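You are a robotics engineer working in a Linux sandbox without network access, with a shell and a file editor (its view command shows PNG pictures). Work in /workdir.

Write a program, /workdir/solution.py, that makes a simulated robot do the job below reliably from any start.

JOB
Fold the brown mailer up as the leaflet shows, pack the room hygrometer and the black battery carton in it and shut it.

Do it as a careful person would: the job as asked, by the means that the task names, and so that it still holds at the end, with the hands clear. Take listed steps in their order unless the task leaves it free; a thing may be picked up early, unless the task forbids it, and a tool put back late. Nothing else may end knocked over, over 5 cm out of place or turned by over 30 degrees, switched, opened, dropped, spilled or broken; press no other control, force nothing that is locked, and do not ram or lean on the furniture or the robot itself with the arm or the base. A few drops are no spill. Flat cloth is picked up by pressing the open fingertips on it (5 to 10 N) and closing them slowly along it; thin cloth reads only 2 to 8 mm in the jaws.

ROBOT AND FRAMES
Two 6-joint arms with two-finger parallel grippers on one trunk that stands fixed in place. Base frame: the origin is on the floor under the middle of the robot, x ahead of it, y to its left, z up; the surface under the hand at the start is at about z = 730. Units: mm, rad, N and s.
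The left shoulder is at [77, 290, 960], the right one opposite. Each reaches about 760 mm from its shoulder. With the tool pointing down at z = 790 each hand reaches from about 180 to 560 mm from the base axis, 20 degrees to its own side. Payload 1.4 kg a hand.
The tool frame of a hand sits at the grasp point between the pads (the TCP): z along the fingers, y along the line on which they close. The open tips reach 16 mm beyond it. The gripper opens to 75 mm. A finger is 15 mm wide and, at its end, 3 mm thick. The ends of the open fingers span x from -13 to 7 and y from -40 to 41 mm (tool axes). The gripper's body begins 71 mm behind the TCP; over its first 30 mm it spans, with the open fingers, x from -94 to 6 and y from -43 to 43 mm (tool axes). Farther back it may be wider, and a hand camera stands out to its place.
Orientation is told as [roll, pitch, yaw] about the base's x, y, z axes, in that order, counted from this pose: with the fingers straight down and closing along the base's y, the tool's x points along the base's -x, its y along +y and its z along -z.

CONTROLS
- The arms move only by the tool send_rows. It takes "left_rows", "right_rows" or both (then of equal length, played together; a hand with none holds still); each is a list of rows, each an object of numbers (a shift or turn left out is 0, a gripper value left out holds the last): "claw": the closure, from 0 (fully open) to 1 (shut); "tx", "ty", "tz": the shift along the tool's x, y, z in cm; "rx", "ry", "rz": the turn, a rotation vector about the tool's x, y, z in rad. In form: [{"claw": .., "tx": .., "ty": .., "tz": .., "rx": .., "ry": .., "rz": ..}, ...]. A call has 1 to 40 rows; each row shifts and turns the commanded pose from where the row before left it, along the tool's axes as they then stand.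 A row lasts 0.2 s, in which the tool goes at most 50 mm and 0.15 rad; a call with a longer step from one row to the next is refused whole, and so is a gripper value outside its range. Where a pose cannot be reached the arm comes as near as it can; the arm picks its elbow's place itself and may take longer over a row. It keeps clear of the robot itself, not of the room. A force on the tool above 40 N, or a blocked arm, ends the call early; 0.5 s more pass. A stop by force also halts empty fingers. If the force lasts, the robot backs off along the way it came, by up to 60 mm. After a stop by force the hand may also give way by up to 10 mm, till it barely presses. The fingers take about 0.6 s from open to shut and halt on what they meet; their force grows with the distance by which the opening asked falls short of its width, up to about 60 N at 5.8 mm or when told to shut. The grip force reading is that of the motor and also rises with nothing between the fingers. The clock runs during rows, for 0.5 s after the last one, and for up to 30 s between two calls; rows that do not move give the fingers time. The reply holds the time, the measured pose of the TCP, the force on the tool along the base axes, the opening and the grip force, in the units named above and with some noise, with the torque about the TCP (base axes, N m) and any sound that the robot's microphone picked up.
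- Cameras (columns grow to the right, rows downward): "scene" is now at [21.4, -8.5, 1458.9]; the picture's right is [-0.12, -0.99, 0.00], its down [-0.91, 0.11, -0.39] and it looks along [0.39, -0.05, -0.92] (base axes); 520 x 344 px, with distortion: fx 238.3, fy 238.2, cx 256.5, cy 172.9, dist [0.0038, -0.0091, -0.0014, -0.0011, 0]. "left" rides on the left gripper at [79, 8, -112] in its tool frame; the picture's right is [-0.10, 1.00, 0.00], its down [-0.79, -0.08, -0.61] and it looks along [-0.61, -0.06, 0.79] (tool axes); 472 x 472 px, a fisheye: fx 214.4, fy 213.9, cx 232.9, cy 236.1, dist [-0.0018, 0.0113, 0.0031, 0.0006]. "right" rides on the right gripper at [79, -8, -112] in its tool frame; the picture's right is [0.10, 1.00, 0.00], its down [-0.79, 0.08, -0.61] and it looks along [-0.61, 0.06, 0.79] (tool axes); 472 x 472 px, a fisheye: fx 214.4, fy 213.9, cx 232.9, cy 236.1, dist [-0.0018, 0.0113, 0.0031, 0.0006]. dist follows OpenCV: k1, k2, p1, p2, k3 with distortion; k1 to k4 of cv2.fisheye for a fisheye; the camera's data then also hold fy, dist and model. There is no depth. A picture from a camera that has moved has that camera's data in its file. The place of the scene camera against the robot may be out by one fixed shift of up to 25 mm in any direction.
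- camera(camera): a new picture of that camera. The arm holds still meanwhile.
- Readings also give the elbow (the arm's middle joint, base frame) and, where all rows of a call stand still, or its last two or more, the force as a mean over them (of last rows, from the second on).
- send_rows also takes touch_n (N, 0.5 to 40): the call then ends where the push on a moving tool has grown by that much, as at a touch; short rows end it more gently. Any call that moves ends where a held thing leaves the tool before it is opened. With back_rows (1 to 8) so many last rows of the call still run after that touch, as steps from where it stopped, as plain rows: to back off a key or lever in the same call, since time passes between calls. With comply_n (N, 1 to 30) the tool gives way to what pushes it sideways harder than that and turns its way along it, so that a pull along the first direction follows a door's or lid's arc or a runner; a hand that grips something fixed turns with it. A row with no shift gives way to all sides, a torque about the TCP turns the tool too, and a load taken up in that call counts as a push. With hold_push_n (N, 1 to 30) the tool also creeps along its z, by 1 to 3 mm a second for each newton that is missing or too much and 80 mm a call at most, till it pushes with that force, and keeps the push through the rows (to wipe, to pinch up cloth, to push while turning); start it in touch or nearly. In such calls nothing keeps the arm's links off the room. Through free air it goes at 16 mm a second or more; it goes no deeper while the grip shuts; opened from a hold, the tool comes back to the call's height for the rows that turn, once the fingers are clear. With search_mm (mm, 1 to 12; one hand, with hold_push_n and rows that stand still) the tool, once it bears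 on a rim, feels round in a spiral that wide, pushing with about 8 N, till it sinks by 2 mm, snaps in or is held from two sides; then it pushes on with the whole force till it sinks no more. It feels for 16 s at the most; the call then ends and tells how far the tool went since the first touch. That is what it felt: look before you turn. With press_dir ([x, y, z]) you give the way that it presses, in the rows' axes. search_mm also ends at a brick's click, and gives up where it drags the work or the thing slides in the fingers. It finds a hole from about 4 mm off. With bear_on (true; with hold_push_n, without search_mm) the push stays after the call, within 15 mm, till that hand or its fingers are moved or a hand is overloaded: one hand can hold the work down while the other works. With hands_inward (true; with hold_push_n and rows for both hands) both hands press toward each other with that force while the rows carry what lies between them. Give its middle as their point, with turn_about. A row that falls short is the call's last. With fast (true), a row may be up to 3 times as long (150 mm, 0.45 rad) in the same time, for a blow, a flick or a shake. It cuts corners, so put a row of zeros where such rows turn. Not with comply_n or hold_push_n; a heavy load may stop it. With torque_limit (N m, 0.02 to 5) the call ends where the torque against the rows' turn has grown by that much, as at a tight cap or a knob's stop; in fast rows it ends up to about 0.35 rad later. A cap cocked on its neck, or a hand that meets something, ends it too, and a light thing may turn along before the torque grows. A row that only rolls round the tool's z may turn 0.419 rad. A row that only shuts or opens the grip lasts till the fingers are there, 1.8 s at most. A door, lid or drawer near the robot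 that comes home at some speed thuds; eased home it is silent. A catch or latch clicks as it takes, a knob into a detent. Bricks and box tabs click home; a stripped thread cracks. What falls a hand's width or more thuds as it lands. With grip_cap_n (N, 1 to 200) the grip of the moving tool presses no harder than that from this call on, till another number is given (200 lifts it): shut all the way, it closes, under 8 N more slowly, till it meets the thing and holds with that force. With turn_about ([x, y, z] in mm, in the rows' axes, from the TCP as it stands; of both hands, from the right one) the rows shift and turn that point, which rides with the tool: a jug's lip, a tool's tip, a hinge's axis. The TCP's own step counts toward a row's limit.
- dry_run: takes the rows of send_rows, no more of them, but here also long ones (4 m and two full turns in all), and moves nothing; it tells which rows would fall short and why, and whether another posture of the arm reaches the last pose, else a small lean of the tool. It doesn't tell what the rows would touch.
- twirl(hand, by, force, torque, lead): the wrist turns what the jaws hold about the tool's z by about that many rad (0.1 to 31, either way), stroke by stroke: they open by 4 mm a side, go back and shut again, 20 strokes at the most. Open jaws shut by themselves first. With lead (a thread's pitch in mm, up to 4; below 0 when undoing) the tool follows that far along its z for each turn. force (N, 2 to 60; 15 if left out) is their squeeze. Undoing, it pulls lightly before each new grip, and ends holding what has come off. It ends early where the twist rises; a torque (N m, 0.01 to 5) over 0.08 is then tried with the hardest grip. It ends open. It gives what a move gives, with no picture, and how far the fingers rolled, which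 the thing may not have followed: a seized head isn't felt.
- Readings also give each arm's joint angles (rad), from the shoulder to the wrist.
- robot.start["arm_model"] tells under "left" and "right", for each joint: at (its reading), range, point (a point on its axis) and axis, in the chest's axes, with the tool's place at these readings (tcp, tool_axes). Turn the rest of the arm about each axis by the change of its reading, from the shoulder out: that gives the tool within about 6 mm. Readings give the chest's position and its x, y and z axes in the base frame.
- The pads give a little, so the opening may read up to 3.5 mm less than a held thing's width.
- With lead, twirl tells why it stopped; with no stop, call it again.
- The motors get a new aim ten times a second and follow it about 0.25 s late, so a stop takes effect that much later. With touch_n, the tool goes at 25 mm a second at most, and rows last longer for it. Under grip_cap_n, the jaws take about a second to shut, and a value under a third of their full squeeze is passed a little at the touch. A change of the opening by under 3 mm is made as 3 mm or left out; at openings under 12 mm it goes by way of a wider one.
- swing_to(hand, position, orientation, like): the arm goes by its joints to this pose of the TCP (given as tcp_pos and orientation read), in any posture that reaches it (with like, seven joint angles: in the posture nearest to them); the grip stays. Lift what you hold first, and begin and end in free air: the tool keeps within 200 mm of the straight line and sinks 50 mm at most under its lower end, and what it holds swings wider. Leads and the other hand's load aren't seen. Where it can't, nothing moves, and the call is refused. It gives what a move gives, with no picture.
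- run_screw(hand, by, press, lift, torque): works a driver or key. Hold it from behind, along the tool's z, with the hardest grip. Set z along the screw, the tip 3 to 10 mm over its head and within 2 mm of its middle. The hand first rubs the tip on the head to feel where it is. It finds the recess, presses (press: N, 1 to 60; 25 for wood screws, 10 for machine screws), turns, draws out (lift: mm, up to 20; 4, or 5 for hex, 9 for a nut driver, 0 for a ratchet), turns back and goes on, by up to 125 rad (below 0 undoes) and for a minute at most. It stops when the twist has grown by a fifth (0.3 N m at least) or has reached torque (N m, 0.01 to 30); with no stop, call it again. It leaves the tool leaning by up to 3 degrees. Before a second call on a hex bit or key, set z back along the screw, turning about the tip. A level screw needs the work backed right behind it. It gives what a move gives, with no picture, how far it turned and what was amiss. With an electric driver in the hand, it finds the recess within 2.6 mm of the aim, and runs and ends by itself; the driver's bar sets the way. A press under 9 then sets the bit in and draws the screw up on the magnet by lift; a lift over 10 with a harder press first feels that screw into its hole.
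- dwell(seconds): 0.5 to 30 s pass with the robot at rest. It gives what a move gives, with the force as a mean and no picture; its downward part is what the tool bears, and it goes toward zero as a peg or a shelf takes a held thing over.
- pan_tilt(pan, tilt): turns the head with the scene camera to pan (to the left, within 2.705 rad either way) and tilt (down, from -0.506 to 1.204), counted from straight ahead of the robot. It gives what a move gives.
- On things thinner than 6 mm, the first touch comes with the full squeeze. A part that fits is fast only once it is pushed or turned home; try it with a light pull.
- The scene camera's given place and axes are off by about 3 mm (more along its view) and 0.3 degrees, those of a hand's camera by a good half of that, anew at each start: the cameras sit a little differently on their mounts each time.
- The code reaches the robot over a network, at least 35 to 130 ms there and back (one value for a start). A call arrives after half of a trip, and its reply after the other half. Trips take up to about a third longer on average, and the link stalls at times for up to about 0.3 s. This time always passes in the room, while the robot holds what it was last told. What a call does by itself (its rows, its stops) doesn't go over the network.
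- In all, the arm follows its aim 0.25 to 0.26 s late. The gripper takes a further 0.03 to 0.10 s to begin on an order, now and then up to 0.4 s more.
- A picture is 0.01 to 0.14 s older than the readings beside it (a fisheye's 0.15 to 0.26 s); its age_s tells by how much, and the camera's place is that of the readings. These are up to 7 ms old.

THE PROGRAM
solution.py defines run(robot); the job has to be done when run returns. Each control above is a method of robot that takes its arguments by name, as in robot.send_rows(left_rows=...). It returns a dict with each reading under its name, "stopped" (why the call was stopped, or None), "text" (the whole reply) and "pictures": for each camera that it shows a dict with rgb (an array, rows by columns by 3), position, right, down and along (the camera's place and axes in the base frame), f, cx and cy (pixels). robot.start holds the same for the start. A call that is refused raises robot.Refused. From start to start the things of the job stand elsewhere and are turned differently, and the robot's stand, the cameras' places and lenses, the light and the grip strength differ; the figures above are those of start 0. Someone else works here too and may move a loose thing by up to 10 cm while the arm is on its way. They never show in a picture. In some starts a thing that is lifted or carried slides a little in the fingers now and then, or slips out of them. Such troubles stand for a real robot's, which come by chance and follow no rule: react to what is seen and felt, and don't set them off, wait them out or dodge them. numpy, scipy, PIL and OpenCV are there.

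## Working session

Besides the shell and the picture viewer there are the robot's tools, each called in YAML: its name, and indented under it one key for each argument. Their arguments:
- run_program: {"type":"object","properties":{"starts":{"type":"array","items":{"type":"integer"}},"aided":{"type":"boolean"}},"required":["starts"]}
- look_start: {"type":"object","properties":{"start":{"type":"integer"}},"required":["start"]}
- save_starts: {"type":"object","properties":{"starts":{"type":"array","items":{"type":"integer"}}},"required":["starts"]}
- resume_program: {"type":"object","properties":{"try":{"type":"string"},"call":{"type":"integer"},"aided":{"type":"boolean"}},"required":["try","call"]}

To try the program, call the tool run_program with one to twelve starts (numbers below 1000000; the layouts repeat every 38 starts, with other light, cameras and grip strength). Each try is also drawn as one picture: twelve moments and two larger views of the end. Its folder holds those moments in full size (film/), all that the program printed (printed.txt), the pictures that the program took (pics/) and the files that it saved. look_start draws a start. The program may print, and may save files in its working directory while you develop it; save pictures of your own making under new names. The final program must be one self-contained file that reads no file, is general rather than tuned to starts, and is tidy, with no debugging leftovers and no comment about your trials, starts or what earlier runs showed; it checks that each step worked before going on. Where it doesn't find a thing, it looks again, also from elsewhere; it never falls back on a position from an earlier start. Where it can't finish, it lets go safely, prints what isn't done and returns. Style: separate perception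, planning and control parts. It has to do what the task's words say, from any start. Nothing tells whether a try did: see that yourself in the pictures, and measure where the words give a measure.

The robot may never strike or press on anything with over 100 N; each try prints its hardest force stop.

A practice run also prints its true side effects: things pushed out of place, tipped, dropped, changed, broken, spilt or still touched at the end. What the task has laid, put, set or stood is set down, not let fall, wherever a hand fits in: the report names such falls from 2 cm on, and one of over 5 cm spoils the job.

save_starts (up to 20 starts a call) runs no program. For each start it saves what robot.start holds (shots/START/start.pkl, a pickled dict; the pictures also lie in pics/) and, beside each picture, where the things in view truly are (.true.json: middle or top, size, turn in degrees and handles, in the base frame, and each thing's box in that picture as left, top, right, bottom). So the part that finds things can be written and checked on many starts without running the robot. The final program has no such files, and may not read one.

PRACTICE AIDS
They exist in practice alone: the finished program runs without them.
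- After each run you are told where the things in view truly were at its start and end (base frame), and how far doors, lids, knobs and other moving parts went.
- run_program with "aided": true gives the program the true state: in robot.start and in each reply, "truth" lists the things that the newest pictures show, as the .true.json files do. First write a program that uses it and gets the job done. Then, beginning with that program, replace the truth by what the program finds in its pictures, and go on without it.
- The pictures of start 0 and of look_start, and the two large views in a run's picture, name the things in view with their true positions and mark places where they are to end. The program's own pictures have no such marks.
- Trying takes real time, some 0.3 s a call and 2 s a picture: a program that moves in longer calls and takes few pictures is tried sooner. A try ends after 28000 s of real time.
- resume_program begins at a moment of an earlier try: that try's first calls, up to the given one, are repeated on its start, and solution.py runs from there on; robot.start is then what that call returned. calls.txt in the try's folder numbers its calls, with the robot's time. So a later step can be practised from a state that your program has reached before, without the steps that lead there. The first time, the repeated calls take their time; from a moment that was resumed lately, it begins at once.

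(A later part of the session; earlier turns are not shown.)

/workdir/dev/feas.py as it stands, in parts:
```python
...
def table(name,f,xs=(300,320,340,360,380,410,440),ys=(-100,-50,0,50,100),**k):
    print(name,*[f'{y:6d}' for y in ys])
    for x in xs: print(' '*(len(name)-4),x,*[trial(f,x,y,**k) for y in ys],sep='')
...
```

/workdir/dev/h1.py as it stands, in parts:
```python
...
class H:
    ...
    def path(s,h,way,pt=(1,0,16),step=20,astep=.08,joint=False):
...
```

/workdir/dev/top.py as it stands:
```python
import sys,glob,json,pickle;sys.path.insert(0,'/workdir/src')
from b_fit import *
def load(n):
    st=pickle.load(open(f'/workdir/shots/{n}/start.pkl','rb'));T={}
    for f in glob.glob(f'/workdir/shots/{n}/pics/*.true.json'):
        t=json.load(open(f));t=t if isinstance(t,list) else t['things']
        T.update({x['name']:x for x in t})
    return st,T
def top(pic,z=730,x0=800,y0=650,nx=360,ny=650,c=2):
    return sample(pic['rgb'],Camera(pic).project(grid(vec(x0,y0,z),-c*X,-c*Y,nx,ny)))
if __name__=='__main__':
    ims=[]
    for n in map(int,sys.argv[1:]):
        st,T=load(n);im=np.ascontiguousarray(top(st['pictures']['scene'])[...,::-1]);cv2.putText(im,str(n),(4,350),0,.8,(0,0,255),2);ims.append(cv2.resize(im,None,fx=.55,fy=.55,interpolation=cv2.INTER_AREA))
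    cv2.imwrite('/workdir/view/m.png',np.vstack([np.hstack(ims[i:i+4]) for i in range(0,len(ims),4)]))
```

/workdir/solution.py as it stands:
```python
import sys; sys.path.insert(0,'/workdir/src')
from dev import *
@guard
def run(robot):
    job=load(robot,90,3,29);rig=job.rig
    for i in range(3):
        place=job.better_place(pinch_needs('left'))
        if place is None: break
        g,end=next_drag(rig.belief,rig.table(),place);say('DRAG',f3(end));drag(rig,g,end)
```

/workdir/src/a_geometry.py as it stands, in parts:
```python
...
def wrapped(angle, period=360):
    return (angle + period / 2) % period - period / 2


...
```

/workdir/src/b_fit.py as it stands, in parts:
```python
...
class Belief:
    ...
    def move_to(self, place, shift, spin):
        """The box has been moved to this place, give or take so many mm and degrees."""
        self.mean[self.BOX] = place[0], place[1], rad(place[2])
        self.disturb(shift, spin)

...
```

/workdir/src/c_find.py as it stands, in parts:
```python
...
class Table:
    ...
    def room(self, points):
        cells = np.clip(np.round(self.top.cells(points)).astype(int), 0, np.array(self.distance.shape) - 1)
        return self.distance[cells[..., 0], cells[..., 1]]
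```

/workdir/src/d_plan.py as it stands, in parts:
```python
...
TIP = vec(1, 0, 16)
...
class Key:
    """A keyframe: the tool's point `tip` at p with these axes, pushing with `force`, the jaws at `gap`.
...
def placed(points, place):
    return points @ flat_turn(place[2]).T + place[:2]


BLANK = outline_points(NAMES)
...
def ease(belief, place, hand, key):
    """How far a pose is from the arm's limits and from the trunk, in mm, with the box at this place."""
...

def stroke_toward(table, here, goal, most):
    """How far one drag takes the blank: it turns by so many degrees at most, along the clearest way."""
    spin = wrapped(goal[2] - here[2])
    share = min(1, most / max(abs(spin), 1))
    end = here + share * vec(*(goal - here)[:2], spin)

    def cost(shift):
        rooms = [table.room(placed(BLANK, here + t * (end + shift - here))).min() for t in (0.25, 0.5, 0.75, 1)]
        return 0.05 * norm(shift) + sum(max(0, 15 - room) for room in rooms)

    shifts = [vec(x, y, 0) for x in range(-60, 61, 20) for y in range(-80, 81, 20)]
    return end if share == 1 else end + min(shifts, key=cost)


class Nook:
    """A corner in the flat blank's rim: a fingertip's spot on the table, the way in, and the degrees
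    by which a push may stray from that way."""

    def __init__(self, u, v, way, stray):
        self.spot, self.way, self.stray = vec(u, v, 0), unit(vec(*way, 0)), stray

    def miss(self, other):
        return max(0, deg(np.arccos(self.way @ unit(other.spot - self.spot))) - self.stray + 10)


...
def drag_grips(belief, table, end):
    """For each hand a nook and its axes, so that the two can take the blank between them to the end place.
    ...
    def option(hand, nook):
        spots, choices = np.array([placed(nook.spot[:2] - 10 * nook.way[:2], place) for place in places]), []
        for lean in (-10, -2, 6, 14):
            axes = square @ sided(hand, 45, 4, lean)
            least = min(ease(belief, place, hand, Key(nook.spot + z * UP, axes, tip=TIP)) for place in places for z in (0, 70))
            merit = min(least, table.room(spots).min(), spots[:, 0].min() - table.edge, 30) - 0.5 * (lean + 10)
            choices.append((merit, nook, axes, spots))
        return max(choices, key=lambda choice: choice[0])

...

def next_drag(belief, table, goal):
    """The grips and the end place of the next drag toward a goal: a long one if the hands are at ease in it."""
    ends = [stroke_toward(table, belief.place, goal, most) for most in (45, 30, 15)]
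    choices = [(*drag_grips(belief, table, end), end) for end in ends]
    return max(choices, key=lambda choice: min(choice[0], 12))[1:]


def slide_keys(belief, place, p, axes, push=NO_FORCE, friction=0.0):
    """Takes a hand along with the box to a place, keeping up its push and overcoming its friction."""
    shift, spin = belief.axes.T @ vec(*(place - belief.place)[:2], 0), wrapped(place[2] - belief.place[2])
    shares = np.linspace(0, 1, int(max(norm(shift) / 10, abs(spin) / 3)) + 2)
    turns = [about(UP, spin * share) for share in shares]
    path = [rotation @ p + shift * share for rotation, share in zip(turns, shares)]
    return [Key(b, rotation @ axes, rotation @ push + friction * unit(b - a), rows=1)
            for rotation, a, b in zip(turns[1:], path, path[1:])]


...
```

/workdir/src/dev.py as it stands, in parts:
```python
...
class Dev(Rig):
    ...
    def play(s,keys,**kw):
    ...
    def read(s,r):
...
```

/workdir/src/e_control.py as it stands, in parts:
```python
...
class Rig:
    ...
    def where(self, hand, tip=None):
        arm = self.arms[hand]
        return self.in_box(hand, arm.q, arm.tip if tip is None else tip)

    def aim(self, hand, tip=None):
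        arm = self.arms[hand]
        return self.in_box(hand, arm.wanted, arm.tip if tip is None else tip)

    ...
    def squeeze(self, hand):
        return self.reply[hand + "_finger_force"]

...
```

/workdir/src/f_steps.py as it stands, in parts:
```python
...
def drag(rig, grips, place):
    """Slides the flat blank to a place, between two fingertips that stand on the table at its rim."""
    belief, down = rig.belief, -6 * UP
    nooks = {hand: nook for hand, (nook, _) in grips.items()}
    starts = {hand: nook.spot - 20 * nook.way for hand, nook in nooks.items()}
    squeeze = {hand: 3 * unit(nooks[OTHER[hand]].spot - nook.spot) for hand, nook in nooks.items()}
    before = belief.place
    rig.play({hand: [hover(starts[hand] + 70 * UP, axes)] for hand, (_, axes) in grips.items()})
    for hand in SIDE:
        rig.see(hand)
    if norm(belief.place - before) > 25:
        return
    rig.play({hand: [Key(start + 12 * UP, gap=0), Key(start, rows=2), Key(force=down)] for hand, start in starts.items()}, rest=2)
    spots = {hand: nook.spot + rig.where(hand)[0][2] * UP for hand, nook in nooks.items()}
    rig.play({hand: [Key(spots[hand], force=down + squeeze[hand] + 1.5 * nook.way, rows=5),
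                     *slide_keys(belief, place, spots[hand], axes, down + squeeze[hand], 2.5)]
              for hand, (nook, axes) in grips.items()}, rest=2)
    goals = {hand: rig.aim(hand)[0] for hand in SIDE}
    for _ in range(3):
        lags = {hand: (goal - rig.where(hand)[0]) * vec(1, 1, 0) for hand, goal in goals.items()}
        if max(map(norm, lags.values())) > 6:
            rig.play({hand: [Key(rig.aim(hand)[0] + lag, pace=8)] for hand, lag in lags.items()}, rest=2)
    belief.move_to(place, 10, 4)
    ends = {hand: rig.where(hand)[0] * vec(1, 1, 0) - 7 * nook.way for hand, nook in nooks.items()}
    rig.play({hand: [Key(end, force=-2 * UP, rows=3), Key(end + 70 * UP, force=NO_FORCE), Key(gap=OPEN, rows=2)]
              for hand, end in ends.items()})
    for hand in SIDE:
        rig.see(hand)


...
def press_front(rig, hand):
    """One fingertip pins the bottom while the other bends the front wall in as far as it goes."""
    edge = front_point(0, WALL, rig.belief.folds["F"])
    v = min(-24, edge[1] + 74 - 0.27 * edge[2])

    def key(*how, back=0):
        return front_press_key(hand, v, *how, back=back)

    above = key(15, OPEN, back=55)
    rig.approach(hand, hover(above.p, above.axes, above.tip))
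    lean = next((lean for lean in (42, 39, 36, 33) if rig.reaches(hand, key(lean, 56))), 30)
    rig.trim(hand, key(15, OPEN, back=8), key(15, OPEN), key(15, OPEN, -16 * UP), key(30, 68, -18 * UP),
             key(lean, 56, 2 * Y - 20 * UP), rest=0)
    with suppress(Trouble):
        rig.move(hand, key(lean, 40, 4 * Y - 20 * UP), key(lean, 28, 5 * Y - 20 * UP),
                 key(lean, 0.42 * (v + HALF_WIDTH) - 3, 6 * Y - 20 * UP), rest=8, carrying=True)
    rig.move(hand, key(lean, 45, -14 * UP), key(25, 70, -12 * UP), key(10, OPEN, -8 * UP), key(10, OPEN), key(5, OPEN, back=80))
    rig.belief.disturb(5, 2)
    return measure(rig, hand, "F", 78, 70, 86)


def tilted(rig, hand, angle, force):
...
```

```bash
cd /workdir; sed -n 301,600p src/f_steps.py; cat src/dev.py
```

```text
    camera: in the clamp the front ear creeps, and so falls behind."""
    rig.belief.expect(3, F=rig.belief.folds["F"])
    look_along(rig, OTHER[hand])
    for _ in range(3):
        angle = rig.belief.folds["F"] - rig.ear_creep
        if abs(angle - rig.belief.folds["B"]) > 1.5:
            rig.move(hand, back_key(rig, hand, angle), rest=2)
            measure(rig, OTHER[hand], "B", angle)


def clamp_ears(rig, hand):
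    """Takes both ears of one side in one grip and draws them down till the front and the back wall
    stand, so that the other hand can let go. Returns the hand's height for upright walls."""
    holder, axes = OTHER[hand], sided(hand, 0, 0, 22)
    match_back(rig, holder)
    rig.approach(hand, hover(at(hand, 105, 0, 18) - 85 * axes[:, 2], axes))
    drop, lag = EAR_LEVER * (UPRIGHT - 1 - rig.belief.folds["B"]), rig.belief.folds["F"] - rig.belief.folds["B"]
    rig.trim(hand, Key(at(hand, 105, 0, 7 + drop), gap=30), rest=2)
    rig.trim(hand, Key(gap=0), rest=6, grip_cap_n=12)
    low, upright = rig.where(hand)[0] - drop * UP, back_key(rig, holder, UPRIGHT - 1)
    rig.play({hand: [Key(low, force=-5 * UP, rows=4)], holder: [Key(upright.p, upright.axes, rows=4)]}, rest=2)
    for _ in range(3):
        if rig.where(hand)[0][2] - low[2] > 1.5:
            rig.follow(hand, Key(), rest=2)
    grip(rig, hand, thickest=7)
    rig.move(hand, Key(force=-8 * UP))
    let_go(rig, holder)
    rig.belief.expect(4, F=UPRIGHT, B=UPRIGHT)
    look_along(rig, holder, [{}, {"B": 70}, {"B": 48}, {"F": 78}])
    front, back = rig.belief.folds["F"], rig.belief.folds["B"]
    if min(front, back) < 82:
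        raise Trouble("the walls slipped in the grip")
    if abs(front - back) > 4:
        rig.ear_creep = lag + back - front
        raise Trouble("the walls stand unevenly in the grip")
    return rig.height(hand) + EAR_LEVER * ((front + back) / 2 - UPRIGHT)


def set_height(rig, hand, height):
    """Brings the hand that clamps the ears to a height, against their spring."""
    rig.move(hand, Key(rig.where(hand)[0] + (height - rig.height(hand)) * UP, force=-5 * UP), rest=2)
    for _ in range(5):
        miss = height - rig.height(hand)
        if abs(miss) > 0.8:
            rig.move(hand, Key(rig.aim(hand)[0] + miss * UP), rest=2)


def roll_wall(rig, hand):
    """Rolls a side wall over the ears while the other hand holds the box down."""
    holder = OTHER[hand]
    reach_under(rig, hand, 215, -8, roll_key(hand, 0).axes)
    level = Key(*rig.aim(holder), rig.force(holder))
    rig.move(holder, tilted(rig, holder, -3, 10))
    for angles in ((20, 40, 60), (80, 100, 120), (140, 155, 170), (185, 200), (215, 230), (245, 260)):
        rig.move(hand, *(roll_key(hand, angle) for angle in angles))
        rig.belief.expect(5, **rolled_folds(hand, angles[-1]))
    rig.move(holder, level)


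def seat_wall(rig, hand, clamp_height=None):
    """Squeezes the rolled wall flat and presses it down until its tabs click into the bottom.
    It only goes down while the front and the back wall stand upright."""
    clicks = rig.clicks
    rig.move(hand, Key(at(hand, 100, -8, 18), wall_grip(hand).axes, NO_FORCE, 28, TIP, rows=2))
    for change in (0, -1.5, 1.5, 0):
        if clamp_height:
            set_height(rig, OTHER[hand], clamp_height + change)
        for _ in range(4):
            rig.move(hand, Key(force=NO_FORCE), Key(gap=22, rows=2), wall_grip(hand, z=18), Key(gap=0, rows=4), rest=3, grip_cap_n=200)
            if rig.gap(hand) < 10.5:
                break
        rig.move(hand, Key(rig.where(hand)[0]), rest=3, grip_cap_n=7)
        if rig.squeeze(hand) > 20:
            rig.move(hand, Key(gap=14, rows=2), Key(gap=0), rest=5, grip_cap_n=9)
        for force in (8, 14, 19):
            if rig.clicks == clicks:
                rig.move(hand, Key(force=-force * UP), rest=3)
        if rig.clicks > clicks:
            rig.belief.expect(3, **{hand[0] + "o": 90, hand[0] + "t": 82, hand[0] + "i": 98})
            return
    raise Trouble(f"the {hand} wall did not click in")


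def hold_wall(rig, hand):
    key = wall_grip(hand)
    rig.approach(hand, hover(key.p - 95 * key.axes[:, 2], key.axes))
    rig.trim(hand, Key(key.p, gap=36), Key(gap=0, rows=3), rest=3, grip_cap_n=200)
    grip(rig, hand, 5, 12)
    rig.move(hand, Key(force=-8 * UP))


def leave_wall(rig, hand):
    rig.move(hand, Key(force=NO_FORCE), Key(gap=40, rows=4), wall_grip(hand, z=110), Key(gap=OPEN), rest=2, grip_cap_n=200)
    rig.belief.disturb(3, 1)
    rig.see(hand)


def spot_item(rig, name, item, near=None, floor=0.0):
    """Looks for an item with a camera, on the whole table or near a spot (x, y, yaw)."""
    height, picture = floor + item.size[2], rig.picture(name)
    if near is None:
        corner, cell, shape = (*WHOLE_TABLE[0][:2], height), *WHOLE_TABLE[1:]
    else:
        corner, cell, shape = (*(near[:2] - 150), height), 2, (150, 150)
    top = rig.top_view(name, picture, corner, cell, shape)
    spot = item.find(top, range(-180, 180, 10))
    return spot if spot is None else item.find(top, spot[2] + np.arange(-8, 9, 2))


def find_item(rig, item):
    """Looks for an item from the head, then from the hands over the box and the table."""
    for pan in (0, 0.3, -0.3):
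        rig.robot.pan_tilt(pan=pan, tilt=1.1)
        spot = spot_item(rig, "scene", item)
        if spot is not None:
            return spot
    for y in (rig.belief.place[1], 230, -230, 400, -400):
        hand = "left" if y > 0 else "right"
        overlook(rig, hand, 300, y)
        spot = spot_item(rig, hand, item, vec(400, y, 0))
        rig.park(hand)
        if spot is not None:
            return spot
    raise Trouble(f"the {item.name} was not found")


def in_box_frame(belief, spot):
    return vec(*(belief.axes.T @ (vec(*spot[:2], TABLE_Z) - belief.origin))[:2], spot[2] - belief.place[2])


def pick(rig, hand, item, spot):
    """Picks an item up from a spot on the table. Returns the hand's outward lean."""
    target = in_box_frame(rig.belief, spot)
    spin, out, width = grasp_choice(rig.belief, hand, item, target)

    def above(height):
        return hover(vec(*target[:2], height), grasp_axes(hand, target[2] + spin, out))

    for height in (90, 40, 40, 40):
        rig.move(hand, above(height))
        rig.trim(hand)
        seen = spot_item(rig, hand, item, spot)
        if seen is None or norm((seen - spot)[:2]) > 30 or abs(wrapped(seen[2] - spot[2])) > 30:
            raise Trouble(f"the {item.name} is not where it was")
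        spot, target = seen, in_box_frame(rig.belief, seen)
        if height < 50 and norm((rig.where(hand)[0] - target)[:2]) < 7:
            break
    rig.move(hand, above(30), Key(above(2).p, pace=10), Key(force=-4 * UP), rest=2)
    floor = vec(*target[:2], rig.where(hand)[0][2])
    if floor[2] > 12:
        raise Trouble(f"a finger came down on the {item.name}")
    rig.move(hand, Key(floor + 2 * UP, force=NO_FORCE))
    rig.move(hand, Key(gap=0), rest=6, grip_cap_n=12)
    rig.laden = hand
    rig.move(hand, Key(floor + 35 * UP, pace=10), carrying=True)
    if abs(rig.gap(hand) - width) > 6:
        raise Trouble(f"the {item.name} was missed")
    return out


def put_in(rig, hand, item, out):
    """Carries the held item low over the table, lifts it over the side wall and sets it down."""
    above, p = set_down_key(hand, out, 84, item.size[1]), rig.aim(hand)[0]
    p = p + rig.belief.axes.T @ X * max(0, 320 - (rig.belief.origin + rig.belief.axes @ p)[0])
    rig.move(hand, Key(p), Key(p, above.axes, swing=True), Key(at(hand, 200, above.p[1], 35)),
             Key(at(hand, 175, above.p[1], 84)), carrying=True)
    rig.look(hand)
    rig.trim(hand, above, carrying=True)
    set_down(rig, hand, above.p)
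    rig.move(hand, above, Key(gap=OPEN), grip_cap_n=200)


def set_down(rig, hand, above):
    """Lowers the held item till it stands, then loosens the jaws."""
    floor = above * vec(1, 1, 0)
    rig.move(hand, Key(floor + 20 * UP), Key(floor + 4 * UP, pace=8), Key(force=-4 * UP), rest=2, carrying=True)
    rig.move(hand, Key(rig.where(hand)[0], force=NO_FORCE), Key(gap=rig.gap(hand) + 12, rows=3), rest=2)
    rig.laden = None


def nudge(rig, hand, item, spot):
    """Slides an item that lies in the box away from the walls, under the shut fingertips."""
    start = vec(*np.clip(spot[:2], (-80, -42), (80, 42)), CARD + item.size[2])
    way, axes = set_down_key(hand, 0, 0, item.size[1]).p - vec(*spot[:2], 0), sided(hand, 90, 5)
    rig.approach(hand, Key(start + 75 * UP), hover(at(hand, 220, -10, 110), axes))
    rig.trim(hand, Key(gap=0, rows=3), Key(start + 8 * UP), Key(start, pace=4), Key(force=-4 * UP),
             Key(start + way, force=2 * unit(way) - 4 * UP, pace=5), rest=3)
    rig.move(hand, Key(force=NO_FORCE), Key(start + way + 75 * UP), Key(gap=OPEN))


def hold_lid(rig, hand):
    key = lid_grip(hand, rig.belief.folds)
    rig.approach(hand, hover(key.p - 105 * key.axes[:, 2], key.axes))
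    rig.trim(hand, lid_grip(hand, rig.belief.folds), Key(gap=0, rows=4), rest=2, grip_cap_n=200)
    grip(rig, hand)
    rig.move(hand, Key(force=-10 * UP))


def fold_wing(rig, hand):
    """Folds a wing right onto the lid, which the other hand holds; it springs back to square."""
    name = hand[0] + "w"
    first = min(rig.belief.folds[name], 90) - 25
    start = wing_key(hand, rig.belief.folds, first)
    rig.approach(hand, hover(start.p - 70 * start.axes[:, 2], start.axes))
    folds = rig.belief.folds
    rig.trim(hand, Key(gap=0, rows=3), wing_key(hand, folds, first))
    rig.move(hand, *(wing_key(hand, folds, angle, 5) for angle in np.linspace(first + 25, 170, 10)),
             wing_key(hand, folds, 170, 7), rest=2)
    rig.move(hand, *(wing_key(hand, folds, angle) for angle in (140, 115, 90, 65)), Key(at(hand, 150, 10, 210)),
             Key(gap=OPEN, rows=2))
    rig.belief.disturb(3, 2)
    rig.belief.expect(3, L=folds["L"] + 2)
    return measure(rig, hand, name, 92, 0)


def hold_wing(rig, hand):
    """Holds the box and its lid by a wing."""
    rig.approach(hand, wing_hover(hand, rig.belief.folds), wing_hover(hand, rig.belief.folds, 110))
    rig.trim(hand, Key(wing_grip(hand, rig.belief.folds).p, gap=40), Key(gap=0, rows=4), rest=2, grip_cap_n=200)
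    grip(rig, hand)
    rig.move(hand, Key(force=-8 * UP))
    rig.belief.expect(3, **{hand[0] + "w": 91})
    rig.belief.disturb(3, 2)


def leave_wing(rig, hand):
    folds = rig.belief.folds
    rig.move(hand, Key(force=NO_FORCE), Key(gap=50, rows=4), Key(wing_hover(hand, folds).p), Key(wing_hover(hand, folds, 150).p))
    rig.park(hand)


def lid_angle(belief):
    return belief.folds["L"] + belief.folds["B"] - 90


def crease_tuck(rig, hand):
    """Takes the tuck flap by its faces and bends it forward, while the other hand holds the box."""
    def key(tuck, gap=0.0):
        return crease_key(hand, lid_angle(rig.belief), tuck, gap)

    first = rig.belief.folds["T"]
    start = key(first, OPEN)
    rig.approach(hand, hover(start.p - 45 * start.axes[:, 2], start.axes, start.tip))
    rig.trim(hand, key(first, 40), key(first, 20), key(first, 10), key(first), rest=3, grip_cap_n=200)
    grip(rig, hand)
    keys = [key(tuck) for tuck in range(int(first) + 6, 96, 6) if rig.reaches(hand, key(tuck))]
    rig.move(hand, *keys, rest=3)
    rig.move(hand, *keys[:5:-1])
    let_go(rig, hand)
    rig.belief.expect(8, T=42)


def wedge_tuck(rig, hand):
    """Presses the tuck flap under with one fingertip till the other finger backs the lid."""
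    def landing(height):
        key = wedge_key(hand, lid_angle(rig.belief), rig.belief.folds["T"], 0, OPEN)
        return hover(key.p + height * UP, key.axes, key.tip)

    rig.approach(hand, landing(30), Key(rig.aim(hand)[0] + 45 * UP))
    lid, first = lid_angle(rig.belief), rig.belief.folds["T"]
    rig.trim(hand, Key(landing(0).p, pace=10))
    for share in (0.1, 0.2, 0.35, 0.5, 0.65, 0.8, 0.9, 1):
        tuck = first + share * (120 - first)
        rig.follow(hand, wedge_key(hand, lid, tuck, -12 * share, np.interp(tuck, (70, 120), (30, 0)),
                                   np.interp(share, (0, 0.3), (0, 3))))
    rig.follow(hand, wedge_key(hand, lid, 120, -12, 0, 3), rest=3)
    rig.belief.expect(5, L=lid, T=117)


def close_lid(rig, hand):
    """Swings the wedged lid down till the tuck flap is behind the front wall, then presses it home."""
    rig.arms[hand].bias *= 0.4
    rig.move(hand, *(wedge_key(hand, lid, 120, lid - 26, 0, 2) for lid in (13, 20, 27, 34, 41, 48, 55, 62, 68, 74)), rest=2)
    axes, gap = rig.aim(hand)[1], rig.gap(hand)
    p = rig.aim(hand, finger(axes, gap, UP))[0]
    rig.move(hand, *(Key(p, about(X, lean) @ sided(hand, 90, 25), -3 * UP, gap + wider, finger(axes, gap + wider, UP), rows=2)
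                     for lean, wider in ((42, 0), (35, 0), (28, 3), (21, 7), (14, 14), (8, 24))))
    rig.move(hand, Key(p * vec(1, 1, 0) - 4 * Y + 68 * UP, force=-5 * UP, pace=5), rest=2)
    rig.move(hand, Key(force=-12 * UP), rest=3)
    height = rig.where(hand)[0][2]
    rig.move(hand, Key(force=NO_FORCE), Key(vec(p[0], p[1], 150), gap=OPEN), rest=3)
    if height > 82:
        raise Trouble("the lid does not go down")
    rig.belief.disturb(10, 3)
    rig.belief.expect(5, T=90)
    return measure(rig, hand, "L", 90, 75, 55, 35)
"""development hooks: logging against the truth, marks, offline check"""
import os,sys,glob,pickle,traceback,time
from g_job import *
import g_job,f_steps,e_control,b_fit
sys.path.insert(0,'/workdir/dev');import coll
OFF=bool(os.environ.get('OFF'))
K=Key
np.set_printoptions(precision=1,suppress=True,linewidth=200)
SHORT={'front wall':'F','back wall':'B','lid':'L','tuck flap':'T'}
for a,b in (('left','l'),('right','r')):
    SHORT.update({a+' front ear':b+'fe',a+' back ear':b+'be',a+' outer wall':b+'o',a+' wall top':b+'t',a+' inner wall':b+'i',a+' lid wing':b+'w'})
KNOWN='time_s,left_tcp_pos,left_orientation,left_force,left_mean force,left_wrist_torque,left_finger_gap,left_finger_force,left_joint angles,left_elbow,chest position,chest axes'.split(',')+['head pan, tilt']
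def f3(v): return ','.join(str(int(round(x))) for x in v)
def say(*a): print(*a) if OFF else print(*a,file=open('log.txt','a'))
def site():
    fr=[f for f in traceback.extract_stack() if os.path.basename(f.filename) in('f_steps.py','g_job.py','solution.py','x.py')]
    return f'{fr[-1].name[:11]}:{fr[-1].lineno}' if fr else ''
def draw(view,x,scale=2):
    folds=folds_of(x);ev=Evidence(view,x,folds,2);cam=view.placed(x);R,t=panel_frames(folds)
    im=cv2.resize(view.rgb[...,::-1],None,fx=scale,fy=scale,interpolation=cv2.INTER_CUBIC)
    for i,f,rr in zip(ev.strokes,ev.flat,ev.likeness):
        uv=(cam.project(np.array([f-STROKE_HALF[i]*.4,f+STROKE_HALF[i]*.4])@R[STROKE_PANEL[i]].T+t[STROKE_PANEL[i]])+.5)*scale-.5;v=rr[3:6].max()
        cv2.line(im,*(tuple(np.round(a*16).astype(int)) for a in uv),(255,0,0) if v==UNSEEN else (0,200,0) if v>.4 else (0,0,255),1,cv2.LINE_AA,4)
    return im
def hand_points(gap):
    P=[];L=[]
    for z in (-71,-86,-101,-130,-160):
        for a in np.arange(16)*np.pi/8:
            c,n=np.cos(a),np.sin(a);m=max(abs(c),abs(n))**(.6 if z>-110 else 0);P.append((-44+(50 if z>-110 else 38)*c/m,(43 if z>-110 else 38)*n/m,z));L.append('body')
    for x in np.linspace(-85,0,5):
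        for y in (-25,0,25): P.append((x,y,-71));L.append('body')
    for t in np.linspace(0,1,7): P.append((-10+t*95,0,-150+t*30));L.append('cam')
    for d in np.array(np.meshgrid(*[(-13,13)]*3)).reshape(3,-1).T: P.append(vec(88,0,-120)+d);L.append('cam')
    for z in (16,0,-20,-32,-45,-58):
        for x in np.linspace(6,max(-5+(z-16)*1.0,-85),5):
            for sg in(-1,1):
                for th in (0,min(3+.23*(16-z),44-gap/2) ): P.append((x,sg*(gap/2+th),z));L.append('fin')
    return np.array(P,float),np.array(L)
OUT={n:np.array(PANELS[n][1],np.float32) for n in NAMES}
def clearance(p,R,gap,folds,fingers):
    P,L=hand_points(gap)
    if not fingers: P,L=P[L!='fin'],L[L!='fin']
    W=p+P@R.T;T,S=panel_frames(folds);best=(W[:,2].min(),L[W[:,2].argmin()],'table')
    for k,n in enumerate(NAMES):
        loc=(W-S[k])@T[k]
        for i in np.flatnonzero(np.abs(loc[:,2])<12):
            d=np.hypot(max(0,-cv2.pointPolygonTest(OUT[n],(float(loc[i,0]),float(loc[i,1])),True)),loc[i,2])-1.4
            if d<best[0]: best=(d,L[i],n)
    return best
def arm_clearance(rig,hand,q,folds):
    P=chain(hand,q)[2];shift=rig.belief.true_pose(hand,q)[0]-chain(hand,q)[0];C=np.r_[np.linspace(P[2],P[3],8),np.linspace(P[3],P[4],3)]+shift
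    W=(C-rig.belief.origin)@rig.belief.axes;T,S=panel_frames(folds);best=(99,'','')
    for k,n in enumerate(NAMES):
        loc=(W-S[k])@T[k]
        for i in np.flatnonzero(np.abs(loc[:,2])<70):
            best=min(best,(np.hypot(max(0,-cv2.pointPolygonTest(OUT[n],(float(loc[i,0]),float(loc[i,1])),True)),loc[i,2])-40,'arm',n))
    return best
class Proxy:
    """counts calls and keeps the truth"""
    def __init__(s,robot,rig): s.robot,s.rig,s.start,s.Refused=robot,rig,robot.start,getattr(robot,'Refused',Exception)
    def __getattr__(s,name):
        def call(**kw):
            s.rig.n+=1;r=getattr(s.robot,name)(**kw);s.rig.truth(r);return r
        return call
FITS=[]
_init=Fit.__init__
def _spy(self,view,*a): _init(self,view,*a);FITS.append((self,view))
Fit.__init__=_spy
class Dev(Rig):
    def __init__(s,robot):
        s.n=0;s.ang={};s.things={};s.shown={};s.tb=None;s.at='';s.hands=[];s.clear=vec(99,99,99);s.truth(robot.start);Rig.__init__(s,Proxy(robot,s))
    def truth(s,r):
        got=r.get('truth') or []
        for t in got:
            s.things[t['name']]=t
            if t['name']=='brown mailer': s.tb=t
            elif 'now' in t and t['name'].startswith('brown'): s.ang[SHORT[t['name'][13:]]]=t['now']
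        names={SHORT.get(t['name'][13:]):t for t in got if 'now' in t}
        for e,w in (('fe','F'),('be','B')):
            for k in ('l'+e,'r'+e):
                if w not in names and k in names and abs(names[k]['now']-90)<12 and 'axis' in names[k]: s.ang[w]=round(deg(np.arctan2(abs(names[k]['axis'][2]),np.hypot(*names[k]['axis'][:2]))),1)
    def state(s):
        if not s.tb: return ''
        b=s.belief.axes.T@(np.array(s.tb['centre'])-s.belief.origin);new={k:round(v) for k,v in s.ang.items()}
        o=f" box{f3(b)},y{wrapped(s.tb['yaw']-deg(s.belief.mean[2])):.0f}"+(f",t{s.tb['tilt']} " if s.tb['tilt'] else ' ')+' '.join(f'{k}={v}' for k,v in sorted(new.items()) if abs(v-s.shown.get(k,0))>1)
        s.shown.update({k:v for k,v in new.items() if abs(v-s.shown.get(k,0))>1})
        for name,t in s.things.items():
            if not name.startswith(('brown','goal')) and 'centre' in t:
                c=np.array([*t['centre'],t.get('yaw',0)],float);old=s.shown.setdefault(name,c)
                if norm(c[:3]-old[:3])>4 or abs(wrapped(c[3]-old[3]))>4:
                    s.shown[name]=c;o+=f" [{name[-6:]} {f3(s.belief.axes.T@(c[:3]-s.belief.origin))},y{wrapped(c[3]-s.belief.place[2]):.0f}"+(f",t{t['tilt']}]" if t.get('tilt') else ']')
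        return o
    def play(s,keys,**kw):
        s.clear=vec(999,999,999);s.pan=(99,'','');lead=Arm.lead;swing=any(k[-1].swing for k in keys.values())
        def spy(arm,*a):
            o=lead(arm,*a);qc={h:A.loaded+A.drift*joint_play(chain(h,A.wanted)[2]) for h,A in s.arms.items()}
            s.clear=np.minimum(s.clear,[coll.dbody(arm.hand,qc[arm.hand]),coll.darm(qc['left'],qc['right']),100*joint_margin(qc[arm.hand])])
            if OFF and os.environ.get('PC'): s.pan=min(s.pan,clearance(*s.in_box(arm.hand,a[0],np.zeros(3)),arm.gap,s.belief.folds,swing),arm_clearance(s,arm.hand,a[0],s.belief.folds))
            return o
        Arm.lead=spy
        try: Rig.play(s,keys,**kw)
        finally: Arm.lead=lead
    def send(s,rows,options):
        if OFF:
            s.n+=1;s.clicks+=1
            for h,A in s.arms.items(): A.q=A.wanted;s.reply[h+'_finger_gap']=max(A.gap,3)
            if min(s.clear*vec(1,1,2))<float(os.environ.get('CL',5)): say(site(),'clear',f3(s.clear),*(f3(s.where(h)[0]) for h in rows))
            if s.pan[0]<float(os.environ.get('PC',6)): say(site(),'PANEL',round(s.pan[0]),*s.pan[1:],*(f3(s.where(h)[0]) for h in rows))
            return
        s.hands=list(rows);s.at=site();return Rig.send(s,rows,options)
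    def read(s,r):
        Rig.read(s,r);o=f'{s.n} {s.at}'
        with open('joints.pkl','ab') as f:
            for h in s.hands: A=s.arms[h];pickle.dump((s.n,s.at,h,A.wanted,A.loaded,A.drift,A.q,A.force,r[h+'_force'],solve_joints(h,*A.command)),f)
        note=[l[:400 if "reach" in l else 60] for l in r['text'].split('\n') if not (l.split(':')[0].replace('right','left') in KNOWN or 'joints allow' in l or 'stops so far' in l)]
        for h in s.hands:
            (p,R),(p1,R1)=s.where(h),s.aim(h);a=deg(rotvec_of(R@R1.T))
            o+=f" {h[0]} {f3(p)} e{f3(p-p1)}"+(f" r{f3(a)}" if norm(a)>3 else '')+f" F{f3(s.belief.axes.T@r[h+'_force'])} g{r[h+'_finger_gap']:.0f}"+(f"/{r[h+'_finger_force']:.0f}" if r[h+'_finger_force']>2 else '')
        say(o+s.state(),f'CLEAR {f3(s.clear)}' if min(s.clear)<3 else '',note or '')
    def picture(s,name):
        if OFF: return s.robot.start['pictures'][name]
        picture=Rig.picture(s,name)
        pickle.dump(dict(name=name,pic=picture,at=site(),reply={k:v for k,v in s.reply.items() if k!='pictures'},belief=s.belief,arms=s.arms,ang=s.ang,tb=s.tb,things=s.things),open(f'pic{s.n:03d}{name[0]}.pkl','wb'));return picture
    def look(s,name,guesses=({},),picture=None,places=None):
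        if OFF:
            if places: s.belief.mean[:3]=*s.tb['centre'][:2],rad(s.tb['yaw'])
            return True
        sd=np.sqrt(np.diag(s.belief.covariance))[s.belief.FOLD];FITS.clear();t=time.process_time();ok=Rig.look(s,name,guesses,picture,places);f=s.belief.folds
        fit,view=max(FITS,key=lambda p:p[0].score())
        say(f"{s.n} LOOK {name[0]} q{fit.quality:.2f}{'' if ok else ' BAD'} c{fit.cost:.0f} n{len(fit.found)}"+(f" s{f3([p[0].score() for p in FITS[:5]])}" if len(FITS)>1 else '')+(f" tip {f3(s.where(name)[0])}" if name in SIDE else f' at {f3(s.belief.place)}')+s.state(),*(f'{k}~{f[k]:.0f}({s.ang.get(k,0):.0f})' for k,d in zip(FOLDS,sd) if d>4.5 or abs(f[k]-s.ang.get(k,f[k]))>4))
        cv2.imwrite(f'fit{s.n:03d}{name[0]}.jpg',draw(view,fit.x))
        return ok
def mark(job,tag):
    rig=job.rig
    if OFF: return say('==',tag,f3(rig.belief.place)) if os.environ.get('V') else None
    robot,reply=rig.robot,rig.reply;rig.robot=None;rig.reply={k:v for k,v in reply.items() if k!='pictures'}
    pickle.dump(job,open(f'state{rig.n}.pkl','wb'));rig.robot,rig.reply=robot,reply;say('== mark',rig.n,tag,f3(rig.belief.place),f"t{reply['time_s']:.0f}")
JOB=[]
def done_until(job,name): job.done=[t for _,t,_ in Job.STAGES[:[f.__name__ for f,_,_ in Job.STAGES].index(name)]]
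def report(text):
    e=sys.exc_info()[1];say('!!',text[:200],[f'{f.name}:{f.lineno}' for f in traceback.extract_tb(e.__traceback__)[1:] if 'dev.py' not in f.filename][:4] if e else '')
Job.report=staticmethod(report)
def load(robot,run,n,start=None):
    job=pickle.load(open(glob.glob(f'/workdir/runs/{run:03d}_start{"*" if start is None else start}/state{n}.pkl')[0],'rb'));job.rig.robot=Proxy(robot,job.rig);JOB[:]=[job];return job
def new(robot):
    job=Job(Dev(robot));JOB[:]=[job];return job
def marked(f,name):
    def g(*a,**k):
        mark(JOB[0],name);return f(*a,**k)
    g.__name__=name;return g
Job.STAGES=[(marked(f,f.__name__),t,u) for f,t,u in Job.STAGES]
for name in 'pinch_front press_front wedge_tuck clamp_ears roll_wall seat_wall crease_tuck close_lid fold_wing put_in'.split(): setattr(g_job,name,marked(getattr(g_job,name),'  '+name))
PACKED=set()
_spot=f_steps.spot_item
def spot(rig,name,item,near=None,floor=0.0):
    t=rig.things.get(item.name)
    if OFF: return vec(*t['centre'][:2],t['yaw']) if item.name not in PACKED else vec(*(rig.belief.origin+rig.belief.axes@vec(0,-7,0))[:2],rig.belief.place[2]+90)
    p=_spot(rig,name,item,near,floor)
    say(f"{rig.n} SPOT {name[0]} {item.name[-6:]}",*(['none'] if p is None else [f3(p),f"off {f3(p[:2]-t['centre'][:2])},y{wrapped(p[2]-t['yaw'],180):.0f}" if t else '']));return p
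f_steps.spot_item=g_job.spot_item=spot
_best=Needs.best_place
def best(self,table,belief):
    cost,place=_best(self,table,belief)
    if not OFF or os.environ.get('V') or cost>25: say(f'   {site()} place {f3(place)} cost {self.table_cost(table,place):.0f}+{self.reach_cost(belief,place):.0f} here {f3(belief.place)} {self.table_cost(table,belief.place):.0f}+{self.reach_cost(belief,belief.place):.0f} edge {table.edge:.0f}')
    return cost,place
Needs.best_place=best
def guard(f):
    def run(robot):
        try: f(robot);say('END',JOB[0].rig.n,' '.join(f'{k}={v:.0f}' for k,v in JOB[0].rig.ang.items()))
        except Exception as e: say('EXC',repr(e)[:200],[f'{f.name}:{f.lineno}' for f in traceback.extract_tb(e.__traceback__)[1:] if 'dev.py' not in f.filename])
    return run
```

```bash
cd /workdir; cat solution.py; cat dev/full.py; cat dev/build.py; cat dev/t40.py; cat runs/094_start29/log.txt | cut -c1-220; ls runs/090_start29 | head -40; cat dev/off.py
```

```text
import sys; sys.path.insert(0,'/workdir/src')
from dev import *
@guard
def run(robot):
    job=load(robot,90,3,29);rig=job.rig
    for i in range(3):
        place=job.better_place(pinch_needs('left'))
        if place is None: break
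        g,end=next_drag(rig.belief,rig.table(),place);say('DRAG',f3(end));drag(rig,g,end)
import sys; sys.path.insert(0,'/workdir/src')
from dev import *
@guard
def run(robot):
    new(robot).run()
import re,sys
parts=[open(f'/workdir/src/{n}.py').read() for n in 'a_geometry b_fit c_find d_plan e_control f_steps g_job'.split()]
text='\n\n'.join(re.sub(r'^from [a-g]_\w+ import \*\n+','',p,flags=re.M).strip('\n')+'\n' for p in parts)
open(sys.argv[1] if len(sys.argv)>1 else '/workdir/solution.py','w').write(text)
print(len(text.split('\n')),'lines')
import os,sys;os.environ['OFF']='1';sys.path.insert(0,'/workdir/src')
from dev import *
import d_plan
from top import load as shot
class Fake:
    Refused=KeyError
    def __init__(s,n):
        s.start,T=shot(n);s.start['truth']=list(T.values());s.real=False
        for f in sorted(glob.glob("/workdir/runs/*_start*/pic003s.pkl")):
            if int(f.split('_start')[1].split('/')[0])%38==n: s.start['pictures']['scene']=pickle.load(open(f,'rb'))['pic'];s.real=True
    def pan_tilt(s,**k): return {}
for n in map(int,sys.argv[1:]):
    r=Fake(n);job=new(r);job.survey();b=job.rig.belief;table=job.rig.table()
    costs={h:pinch_needs(h).best_place(table,b) for h in SIDE};h=min(costs,key=lambda h:costs[h][0]);goal=costs[h][1]
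    o=f'{n}{"*" if r.real else ""} e{table.edge:.0f} {f3(b.place)} -> {h[0]} {f3(goal)} c{costs[h][0]:.0f}:'
    for i in range(8):
        if norm(b.place-goal)<1: break
        grips,end=next_drag(b,table,goal);m=drag_grips(b,table,end)[0]
        room=min(table.room(placed(BLANK,b.place+t*(end-b.place))).min() for t in (.25,.5,.75,1))
        o+=f' [m{m:.0f} r{room:.0f} '+' '.join(f3(g[0].spot[:2]) for g in grips.values())+']';b.move_to(end,1,1)
    print(o)
   better_plac:20 place 310,120,-120 cost 0+14 here 269,124,-63 23+200 edge 108
DRAG 262,81,-108
4 drag:97 l -189,82,68 e-1,-2,-2 F1,0,1 g75 r 182,80,65 e-6,-4,-5 F1,-6,0 g75 box-5,8,1,y-1   
5 LOOK l q0.58 c0 n90 tip -183,78,69 box-1,6,1,y-0 
6 LOOK r q0.55 c1 n96 tip 196,72,61 box2,4,1,y-1 
7 drag:102 l -188,82,1 e0,-2,1 F0,1,10 g0/40 r 189,80,-3 e0,-5,-3 F1,0,9 g0/40 box2,4,1,y-1   
8 drag:104 l -58,137,1 e-27,-6,0 r-1,6,0 F-9,0,5 g0/41 r 215,-71,0 e0,32,3 r7,0,0 F4,6,6 g0/41 box40,-22,2,y-36   
9 drag:111 l -43,145,1 e-39,-4,0 r0,5,0 F-9,0,3 g0/41 r 216,-80,0 e1,56,3 r6,0,-1 F3,3,4 g0/41 box44,-19,2,y-40  CLEAR -8,103,52 ["right hand out of reach, approached as far as the arm can: row 2 (row 2: the arm would me
EXC Trouble('a pose was out of reach') ['run:9', 'drag:111', 'play:171']
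calls.txt
film.png
fit003s.jpg
fit005l.jpg
fit006r.jpg
fit011l.jpg
fit012l.jpg
fit012s.jpg
fit013r.jpg
fit015l.jpg
fit016r.jpg
fit021l.jpg
fit022l.jpg
fit022s.jpg
fit023r.jpg
fit025l.jpg
fit026r.jpg
fit031l.jpg
fit032l.jpg
fit032s.jpg
fit033r.jpg
fit035l.jpg
fit036r.jpg
fit046s.jpg
fit048l.jpg
fit051r.jpg
fit054l.jpg
fit055r.jpg
fit065s.jpg
fit067l.jpg
fit070r.jpg
fit073l.jpg
fit074r.jpg
fit084s.jpg
fit086l.jpg
fit089r.jpg
fit092l.jpg
fit093r.jpg
fit099l.jpg
fit100l.jpg
import os,sys;os.environ['OFF']='1';sys.path.insert(0,'/workdir/src')
from dev import *
from top import load as shot
class Fake:
    Refused=KeyError
    def __init__(s,n):
        s.start,T=shot(n);s.start['truth']=list(T.values())
        for f in sorted(glob.glob("/workdir/runs/*_start*/pic003s.pkl")):
            if int(f.split('_start')[1].split('/')[0])%38==n: s.start['pictures']['scene']=pickle.load(open(f,'rb'))['pic']
    def pan_tilt(s,**k): return {}
f_steps.grip=g_job.grip=lambda *a,**k:None
Dev.torque=lambda s,h:np.zeros(3)
_pick=f_steps.pick
def pick(rig,*a):
    g=Dev.gap;Dev.gap=lambda s,h:53
    try: return _pick(rig,*a)
    finally: Dev.gap=g;PACKED.add(a[1].name)
g_job.pick=pick
_seat=g_job.seat_wall
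for n in map(int,sys.argv[1:]):
    say('#',n);PACKED.clear();t=time.time()
    guard(lambda r:new(r).run())(Fake(n))
```

```bash
cd /workdir; cat dev/ed.py; python3 - <<'E'
import sys; sys.path.insert(0,'/workdir/dev'); from ed import sub, cut
s=open('src/d_plan.py').read()
a=s.index('def stroke_toward'); b=s.index('class Nook')
s=s[:a]+'''def strokes_toward(table, here, goal, most):
    """The cheapest ends for one drag that turns the blank by so many degrees at most, with their costs."""
    spin = wrapped(goal[2] - here[2])
    share = min(1, most / max(abs(spin), 1))
    end = here + share * vec(*(goal - here)[:2], spin)

    def cost(shift):
        rooms = [table.room(placed(BLANK, here + t * (end + shift - here))).min() for t in (0.25, 0.5, 0.75, 1)]
        return 0.05 * norm(shift) + sum(max(0, 15 - room) for room in rooms) + (share < 1) * (4 + 0.15 * (45 - most))

    shifts = [vec(x, y, 0) for x in range(-60, 61, 20) for y in range(-80, 81, 20)] if share < 1 else [np.zeros(3)]
    return sorted(((cost(shift), end + shift) for shift in shifts), key=lambda stroke: stroke[0])[:8]


'''+s[b:]
a=s.index('def next_drag'); b=s.index('def slide_keys')
s=s[:a]+'''def next_drag(belief, table, goal):
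    """The grips and the end place of the next drag toward a goal: a long one if the hands are at ease in it."""
    strokes = [stroke for most in (45, 30, 15) for stroke in strokes_toward(table, belief.place, goal, most)]
    best = np.inf, None, None
    for cost, end in sorted(strokes, key=lambda stroke: stroke[0]):
        if cost < best[0]:
            merit, grips = drag_grips(belief, table, end)
            best = min(best, (cost + 0.5 * max(0, 20 - merit), grips, end), key=lambda choice: choice[0])
    return best[1:]


'''+s[b:]
s=s.replace('''            least = min(ease(belief, place, hand, Key(nook.spot + z * UP, axes, tip=TIP)) for place in places for z in (0, 70))
''','''            least = min(ease(belief, place, hand, Key(nook.spot + z * UP, axes, tip=TIP)) for place in places for z in (0, 70))
''')
open('src/d_plan.py','w').write(s)
s=open('src/f_steps.py').read()
a=s.index("    rig.play({hand: [Key(spots[hand], force=down + squeeze"); b=s.index("    belief.move_to(place, 10, 4)")
s=s[:a]+'''    with suppress(Trouble):
        rig.play({hand: [Key(spots[hand], force=down + squeeze[hand] + 1.5 * nook.way, rows=5),
                         *slide_keys(belief, place, spots[hand], axes, down + squeeze[hand], 3.4)]
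                  for hand, (nook, axes) in grips.items()}, rest=2)
        lags = {hand: (rig.aim(hand)[0] - rig.where(hand)[0]) * vec(1, 1, 0) for hand in SIDE}
        if max(map(norm, lags.values())) > 8:
            rig.play({hand: [Key(rig.aim(hand)[0] + lag, pace=8)] for hand, lag in lags.items()}, rest=2)
'''+s[b:]
open('src/f_steps.py','w').write(s)
E
time python3 dev/t40.py 2 5 9 12 16 24 27 29 33
```

```text
def sub(p,*pairs):
    p='/workdir/src/'+p;s=open(p).read()
    for a,b in zip(pairs[::2],pairs[1::2]):
        assert s.count(a)==1,(p,a,s.count(a))
        s=s.replace(a,b)
    open(p,'w').write(s)

def cut(p,a,b,new):
    p='/workdir/src/'+p;s=open(p).read();assert s.count(a)==1,a;i=s.index(a);j=s.index(b,i) if b else len(s);open(p,'w').write(s[:i]+new+s[j:])
2* e208 386,-88,-110 -> r 380,-80,-95 c1: [m30 r20 -174,-70 174,70]
5* e208 383,107,-93 -> l 380,100,-85 c1: [m30 r38 -174,70 174,-70]
9* e256 417,10,-63 -> l 430,0,-70 c3: [m30 r32 -174,70 174,-70]
12* e121 281,-85,-64 -> r 320,-120,-65 c13: [m25 r14 -174,70 174,70]
16* e193 425,52,-199 -> r 390,20,-100 c6: [m14 r24 0,-128 128,137] [m22 r26 0,-128 174,70] [m30 r24 -174,-70 174,70]
24* e208 359,28,-87 -> l 370,20,-85 c1: [m30 r48 -174,70 174,-70]
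27* e184 376,4,-113 -> r 380,-20,-115 c3: [m30 r8 -174,-70 174,70]
29* e113 273,132,-64 -> l 310,120,-120 c20: [m20 r20 -174,70 174,-70] [m25 r12 -174,70 174,70]
33* e192 316,45,-85 -> l 360,100,-90 c2: [m30 r20 -174,70 174,-70]
real	0m25.506s
user	0m24.770s
sys	0m0.196s
```

resume_program:
  try: "090_start29"
  call: 3
  aided: true

```text
start 29: the program ran to its end; ended at 56 s after 26 calls; force stops 0; side effects: none; picture: runs/095_start29/film.png
truly, at the start (base frame, mm): brown mailer middle [273.0, 132.0, 731.0], turned -64.0 degrees; room hygrometer middle [280.0, 402.0, 740.0], turned -145.0 degrees; brown mailer inside top [276.0, 134.0, 733.0], turned -64.0 degrees; black battery carton middle [270.0, -261.0, 738.0], turned -8.0 degrees; brown mailer right front ear middle [246.0, -32.0, 731.0], turned to -0.0 degrees (shut 90.0, open 0.0); brown mailer right outer wall middle [335.0, 7.0, 731.0], turned to 0.0 degrees (shut 90.0, open 0.0); brown mailer right wall top middle [351.0, -24.0, 731.0], turned to 0.0 degrees (shut 90.0, open 0.0); brown mailer right inner wall middle [366.0, -55.0, 731.0], turned to 0.0 degrees (shut 90.0, open 0.0); brown mailer front wall middle [185.0, 88.0, 731.0], turned to 0.0 degrees (shut 90.0, open 0.0); brown mailer left back ear middle [299.0, 296.0, 731.0], turned to 0.0 degrees (shut 90.0, open 0.0); brown mailer right back ear middle [419.0, 55.0, 731.0], turned to 0.0 degrees (shut 90.0, open 0.0); brown mailer left wall top middle [195.0, 289.0, 731.0], turned to 0.0 degrees (shut 90.0, open 0.0); brown mailer left outer wall middle [210.0, 257.0, 731.0], turned to 0.0 degrees (shut 90.0, open 0.0); brown mailer left lid wing middle [394.0, 327.0, 731.0], turned to 0.0 degrees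 (shut 90.0, open 0.0); brown mailer left inner wall middle [179.0, 319.0, 731.0], turned to 0.0 degrees (shut 90.0, open 0.0); brown mailer back wall middle [360.0, 176.0, 731.0], turned to -0.0 degrees (shut 90.0, open 0.0)
truly, at the end (base frame, mm): brown mailer middle [317.0, 108.0, 732.0], turned -120.0 degrees; room hygrometer middle [280.0, 402.0, 740.0], turned -145.0 degrees; brown mailer inside top [320.0, 106.0, 733.0], turned -120.0 degrees; black battery carton middle [270.0, -261.0, 738.0], turned -8.0 degrees; brown mailer right back ear middle [335.0, -57.0, 732.0], turned to -0.0 degrees (shut 90.0, open 0.0); brown mailer left front ear middle [299.0, 273.0, 732.0], turned to 0.0 degrees (shut 90.0, open 0.0); brown mailer left wall top middle [403.0, 260.0, 732.0], turned to -0.1 degrees (shut 90.0, open 0.0); brown mailer left inner wall middle [420.0, 290.0, 732.0], turned to 0.1 degrees (shut 90.0, open 0.0); brown mailer right wall top middle [231.0, -44.0, 732.0], turned to 0.1 degrees (shut 90.0, open 0.0); brown mailer right inner wall middle [214.0, -74.0, 732.0], turned to 0.0 degrees (shut 90.0, open 0.0); brown mailer right outer wall middle [248.0, -14.0, 732.0], turned to 0.0 degrees (shut 90.0, open 0.0); brown mailer left outer wall middle [386.0, 230.0, 732.0], turned to 0.0 degrees (shut 90.0, open 0.0); brown mailer right lid wing middle [428.0, -93.0, 732.0], turned to 0.0 degrees (shut 90.0, open 0.0); brown mailer left back ear middle [467.0, 178.0, 732.0], turned to 0.0 degrees (shut 90.0, open 0.0); brown mailer back wall middle [402.0, 60.0, 732.0], turned to -0.0 degrees (shut 90.0, open 0.0); brown mailer right front ear middle [166.0, 39.0, 732.0], turned to 0.0 degrees (shut 90.0, open 0.0)
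truly, parts that move: brown mailer right front ear turns from 90 (shut) to 0 (open) degrees: -0 at the start, -0 to 0.1 on the way, 0 at the end; brown mailer right outer wall turns from 90 (shut) to 0 (open) degrees: 0 at the start, 0 to 0 on the way, 0 at the end; brown mailer right wall top turns from 90 (shut) to 0 (open) degrees: 0 at the start, 0 to 0.1 on the way, 0.1 at the end; brown mailer right inner wall turns from 90 (shut) to 0 (open) degrees: 0 at the start, 0 to 0 on the way, 0 at the end; brown mailer front wall turns from 90 (shut) to 0 (open) degrees: 0 at the start, 0 to 0 on the way, -0 at the end; brown mailer left back ear turns from 90 (shut) to 0 (open) degrees: 0 at the start, 0 to 0 on the way, 0 at the end; brown mailer right back ear turns from 90 (shut) to 0 (open) degrees: 0 at the start, 0 to 0 on the way, -0 at the end; brown mailer left wall top turns from 90 (shut) to 0 (open) degrees: 0 at the start, -0.1 to 0 on the way, -0.1 at the end
```

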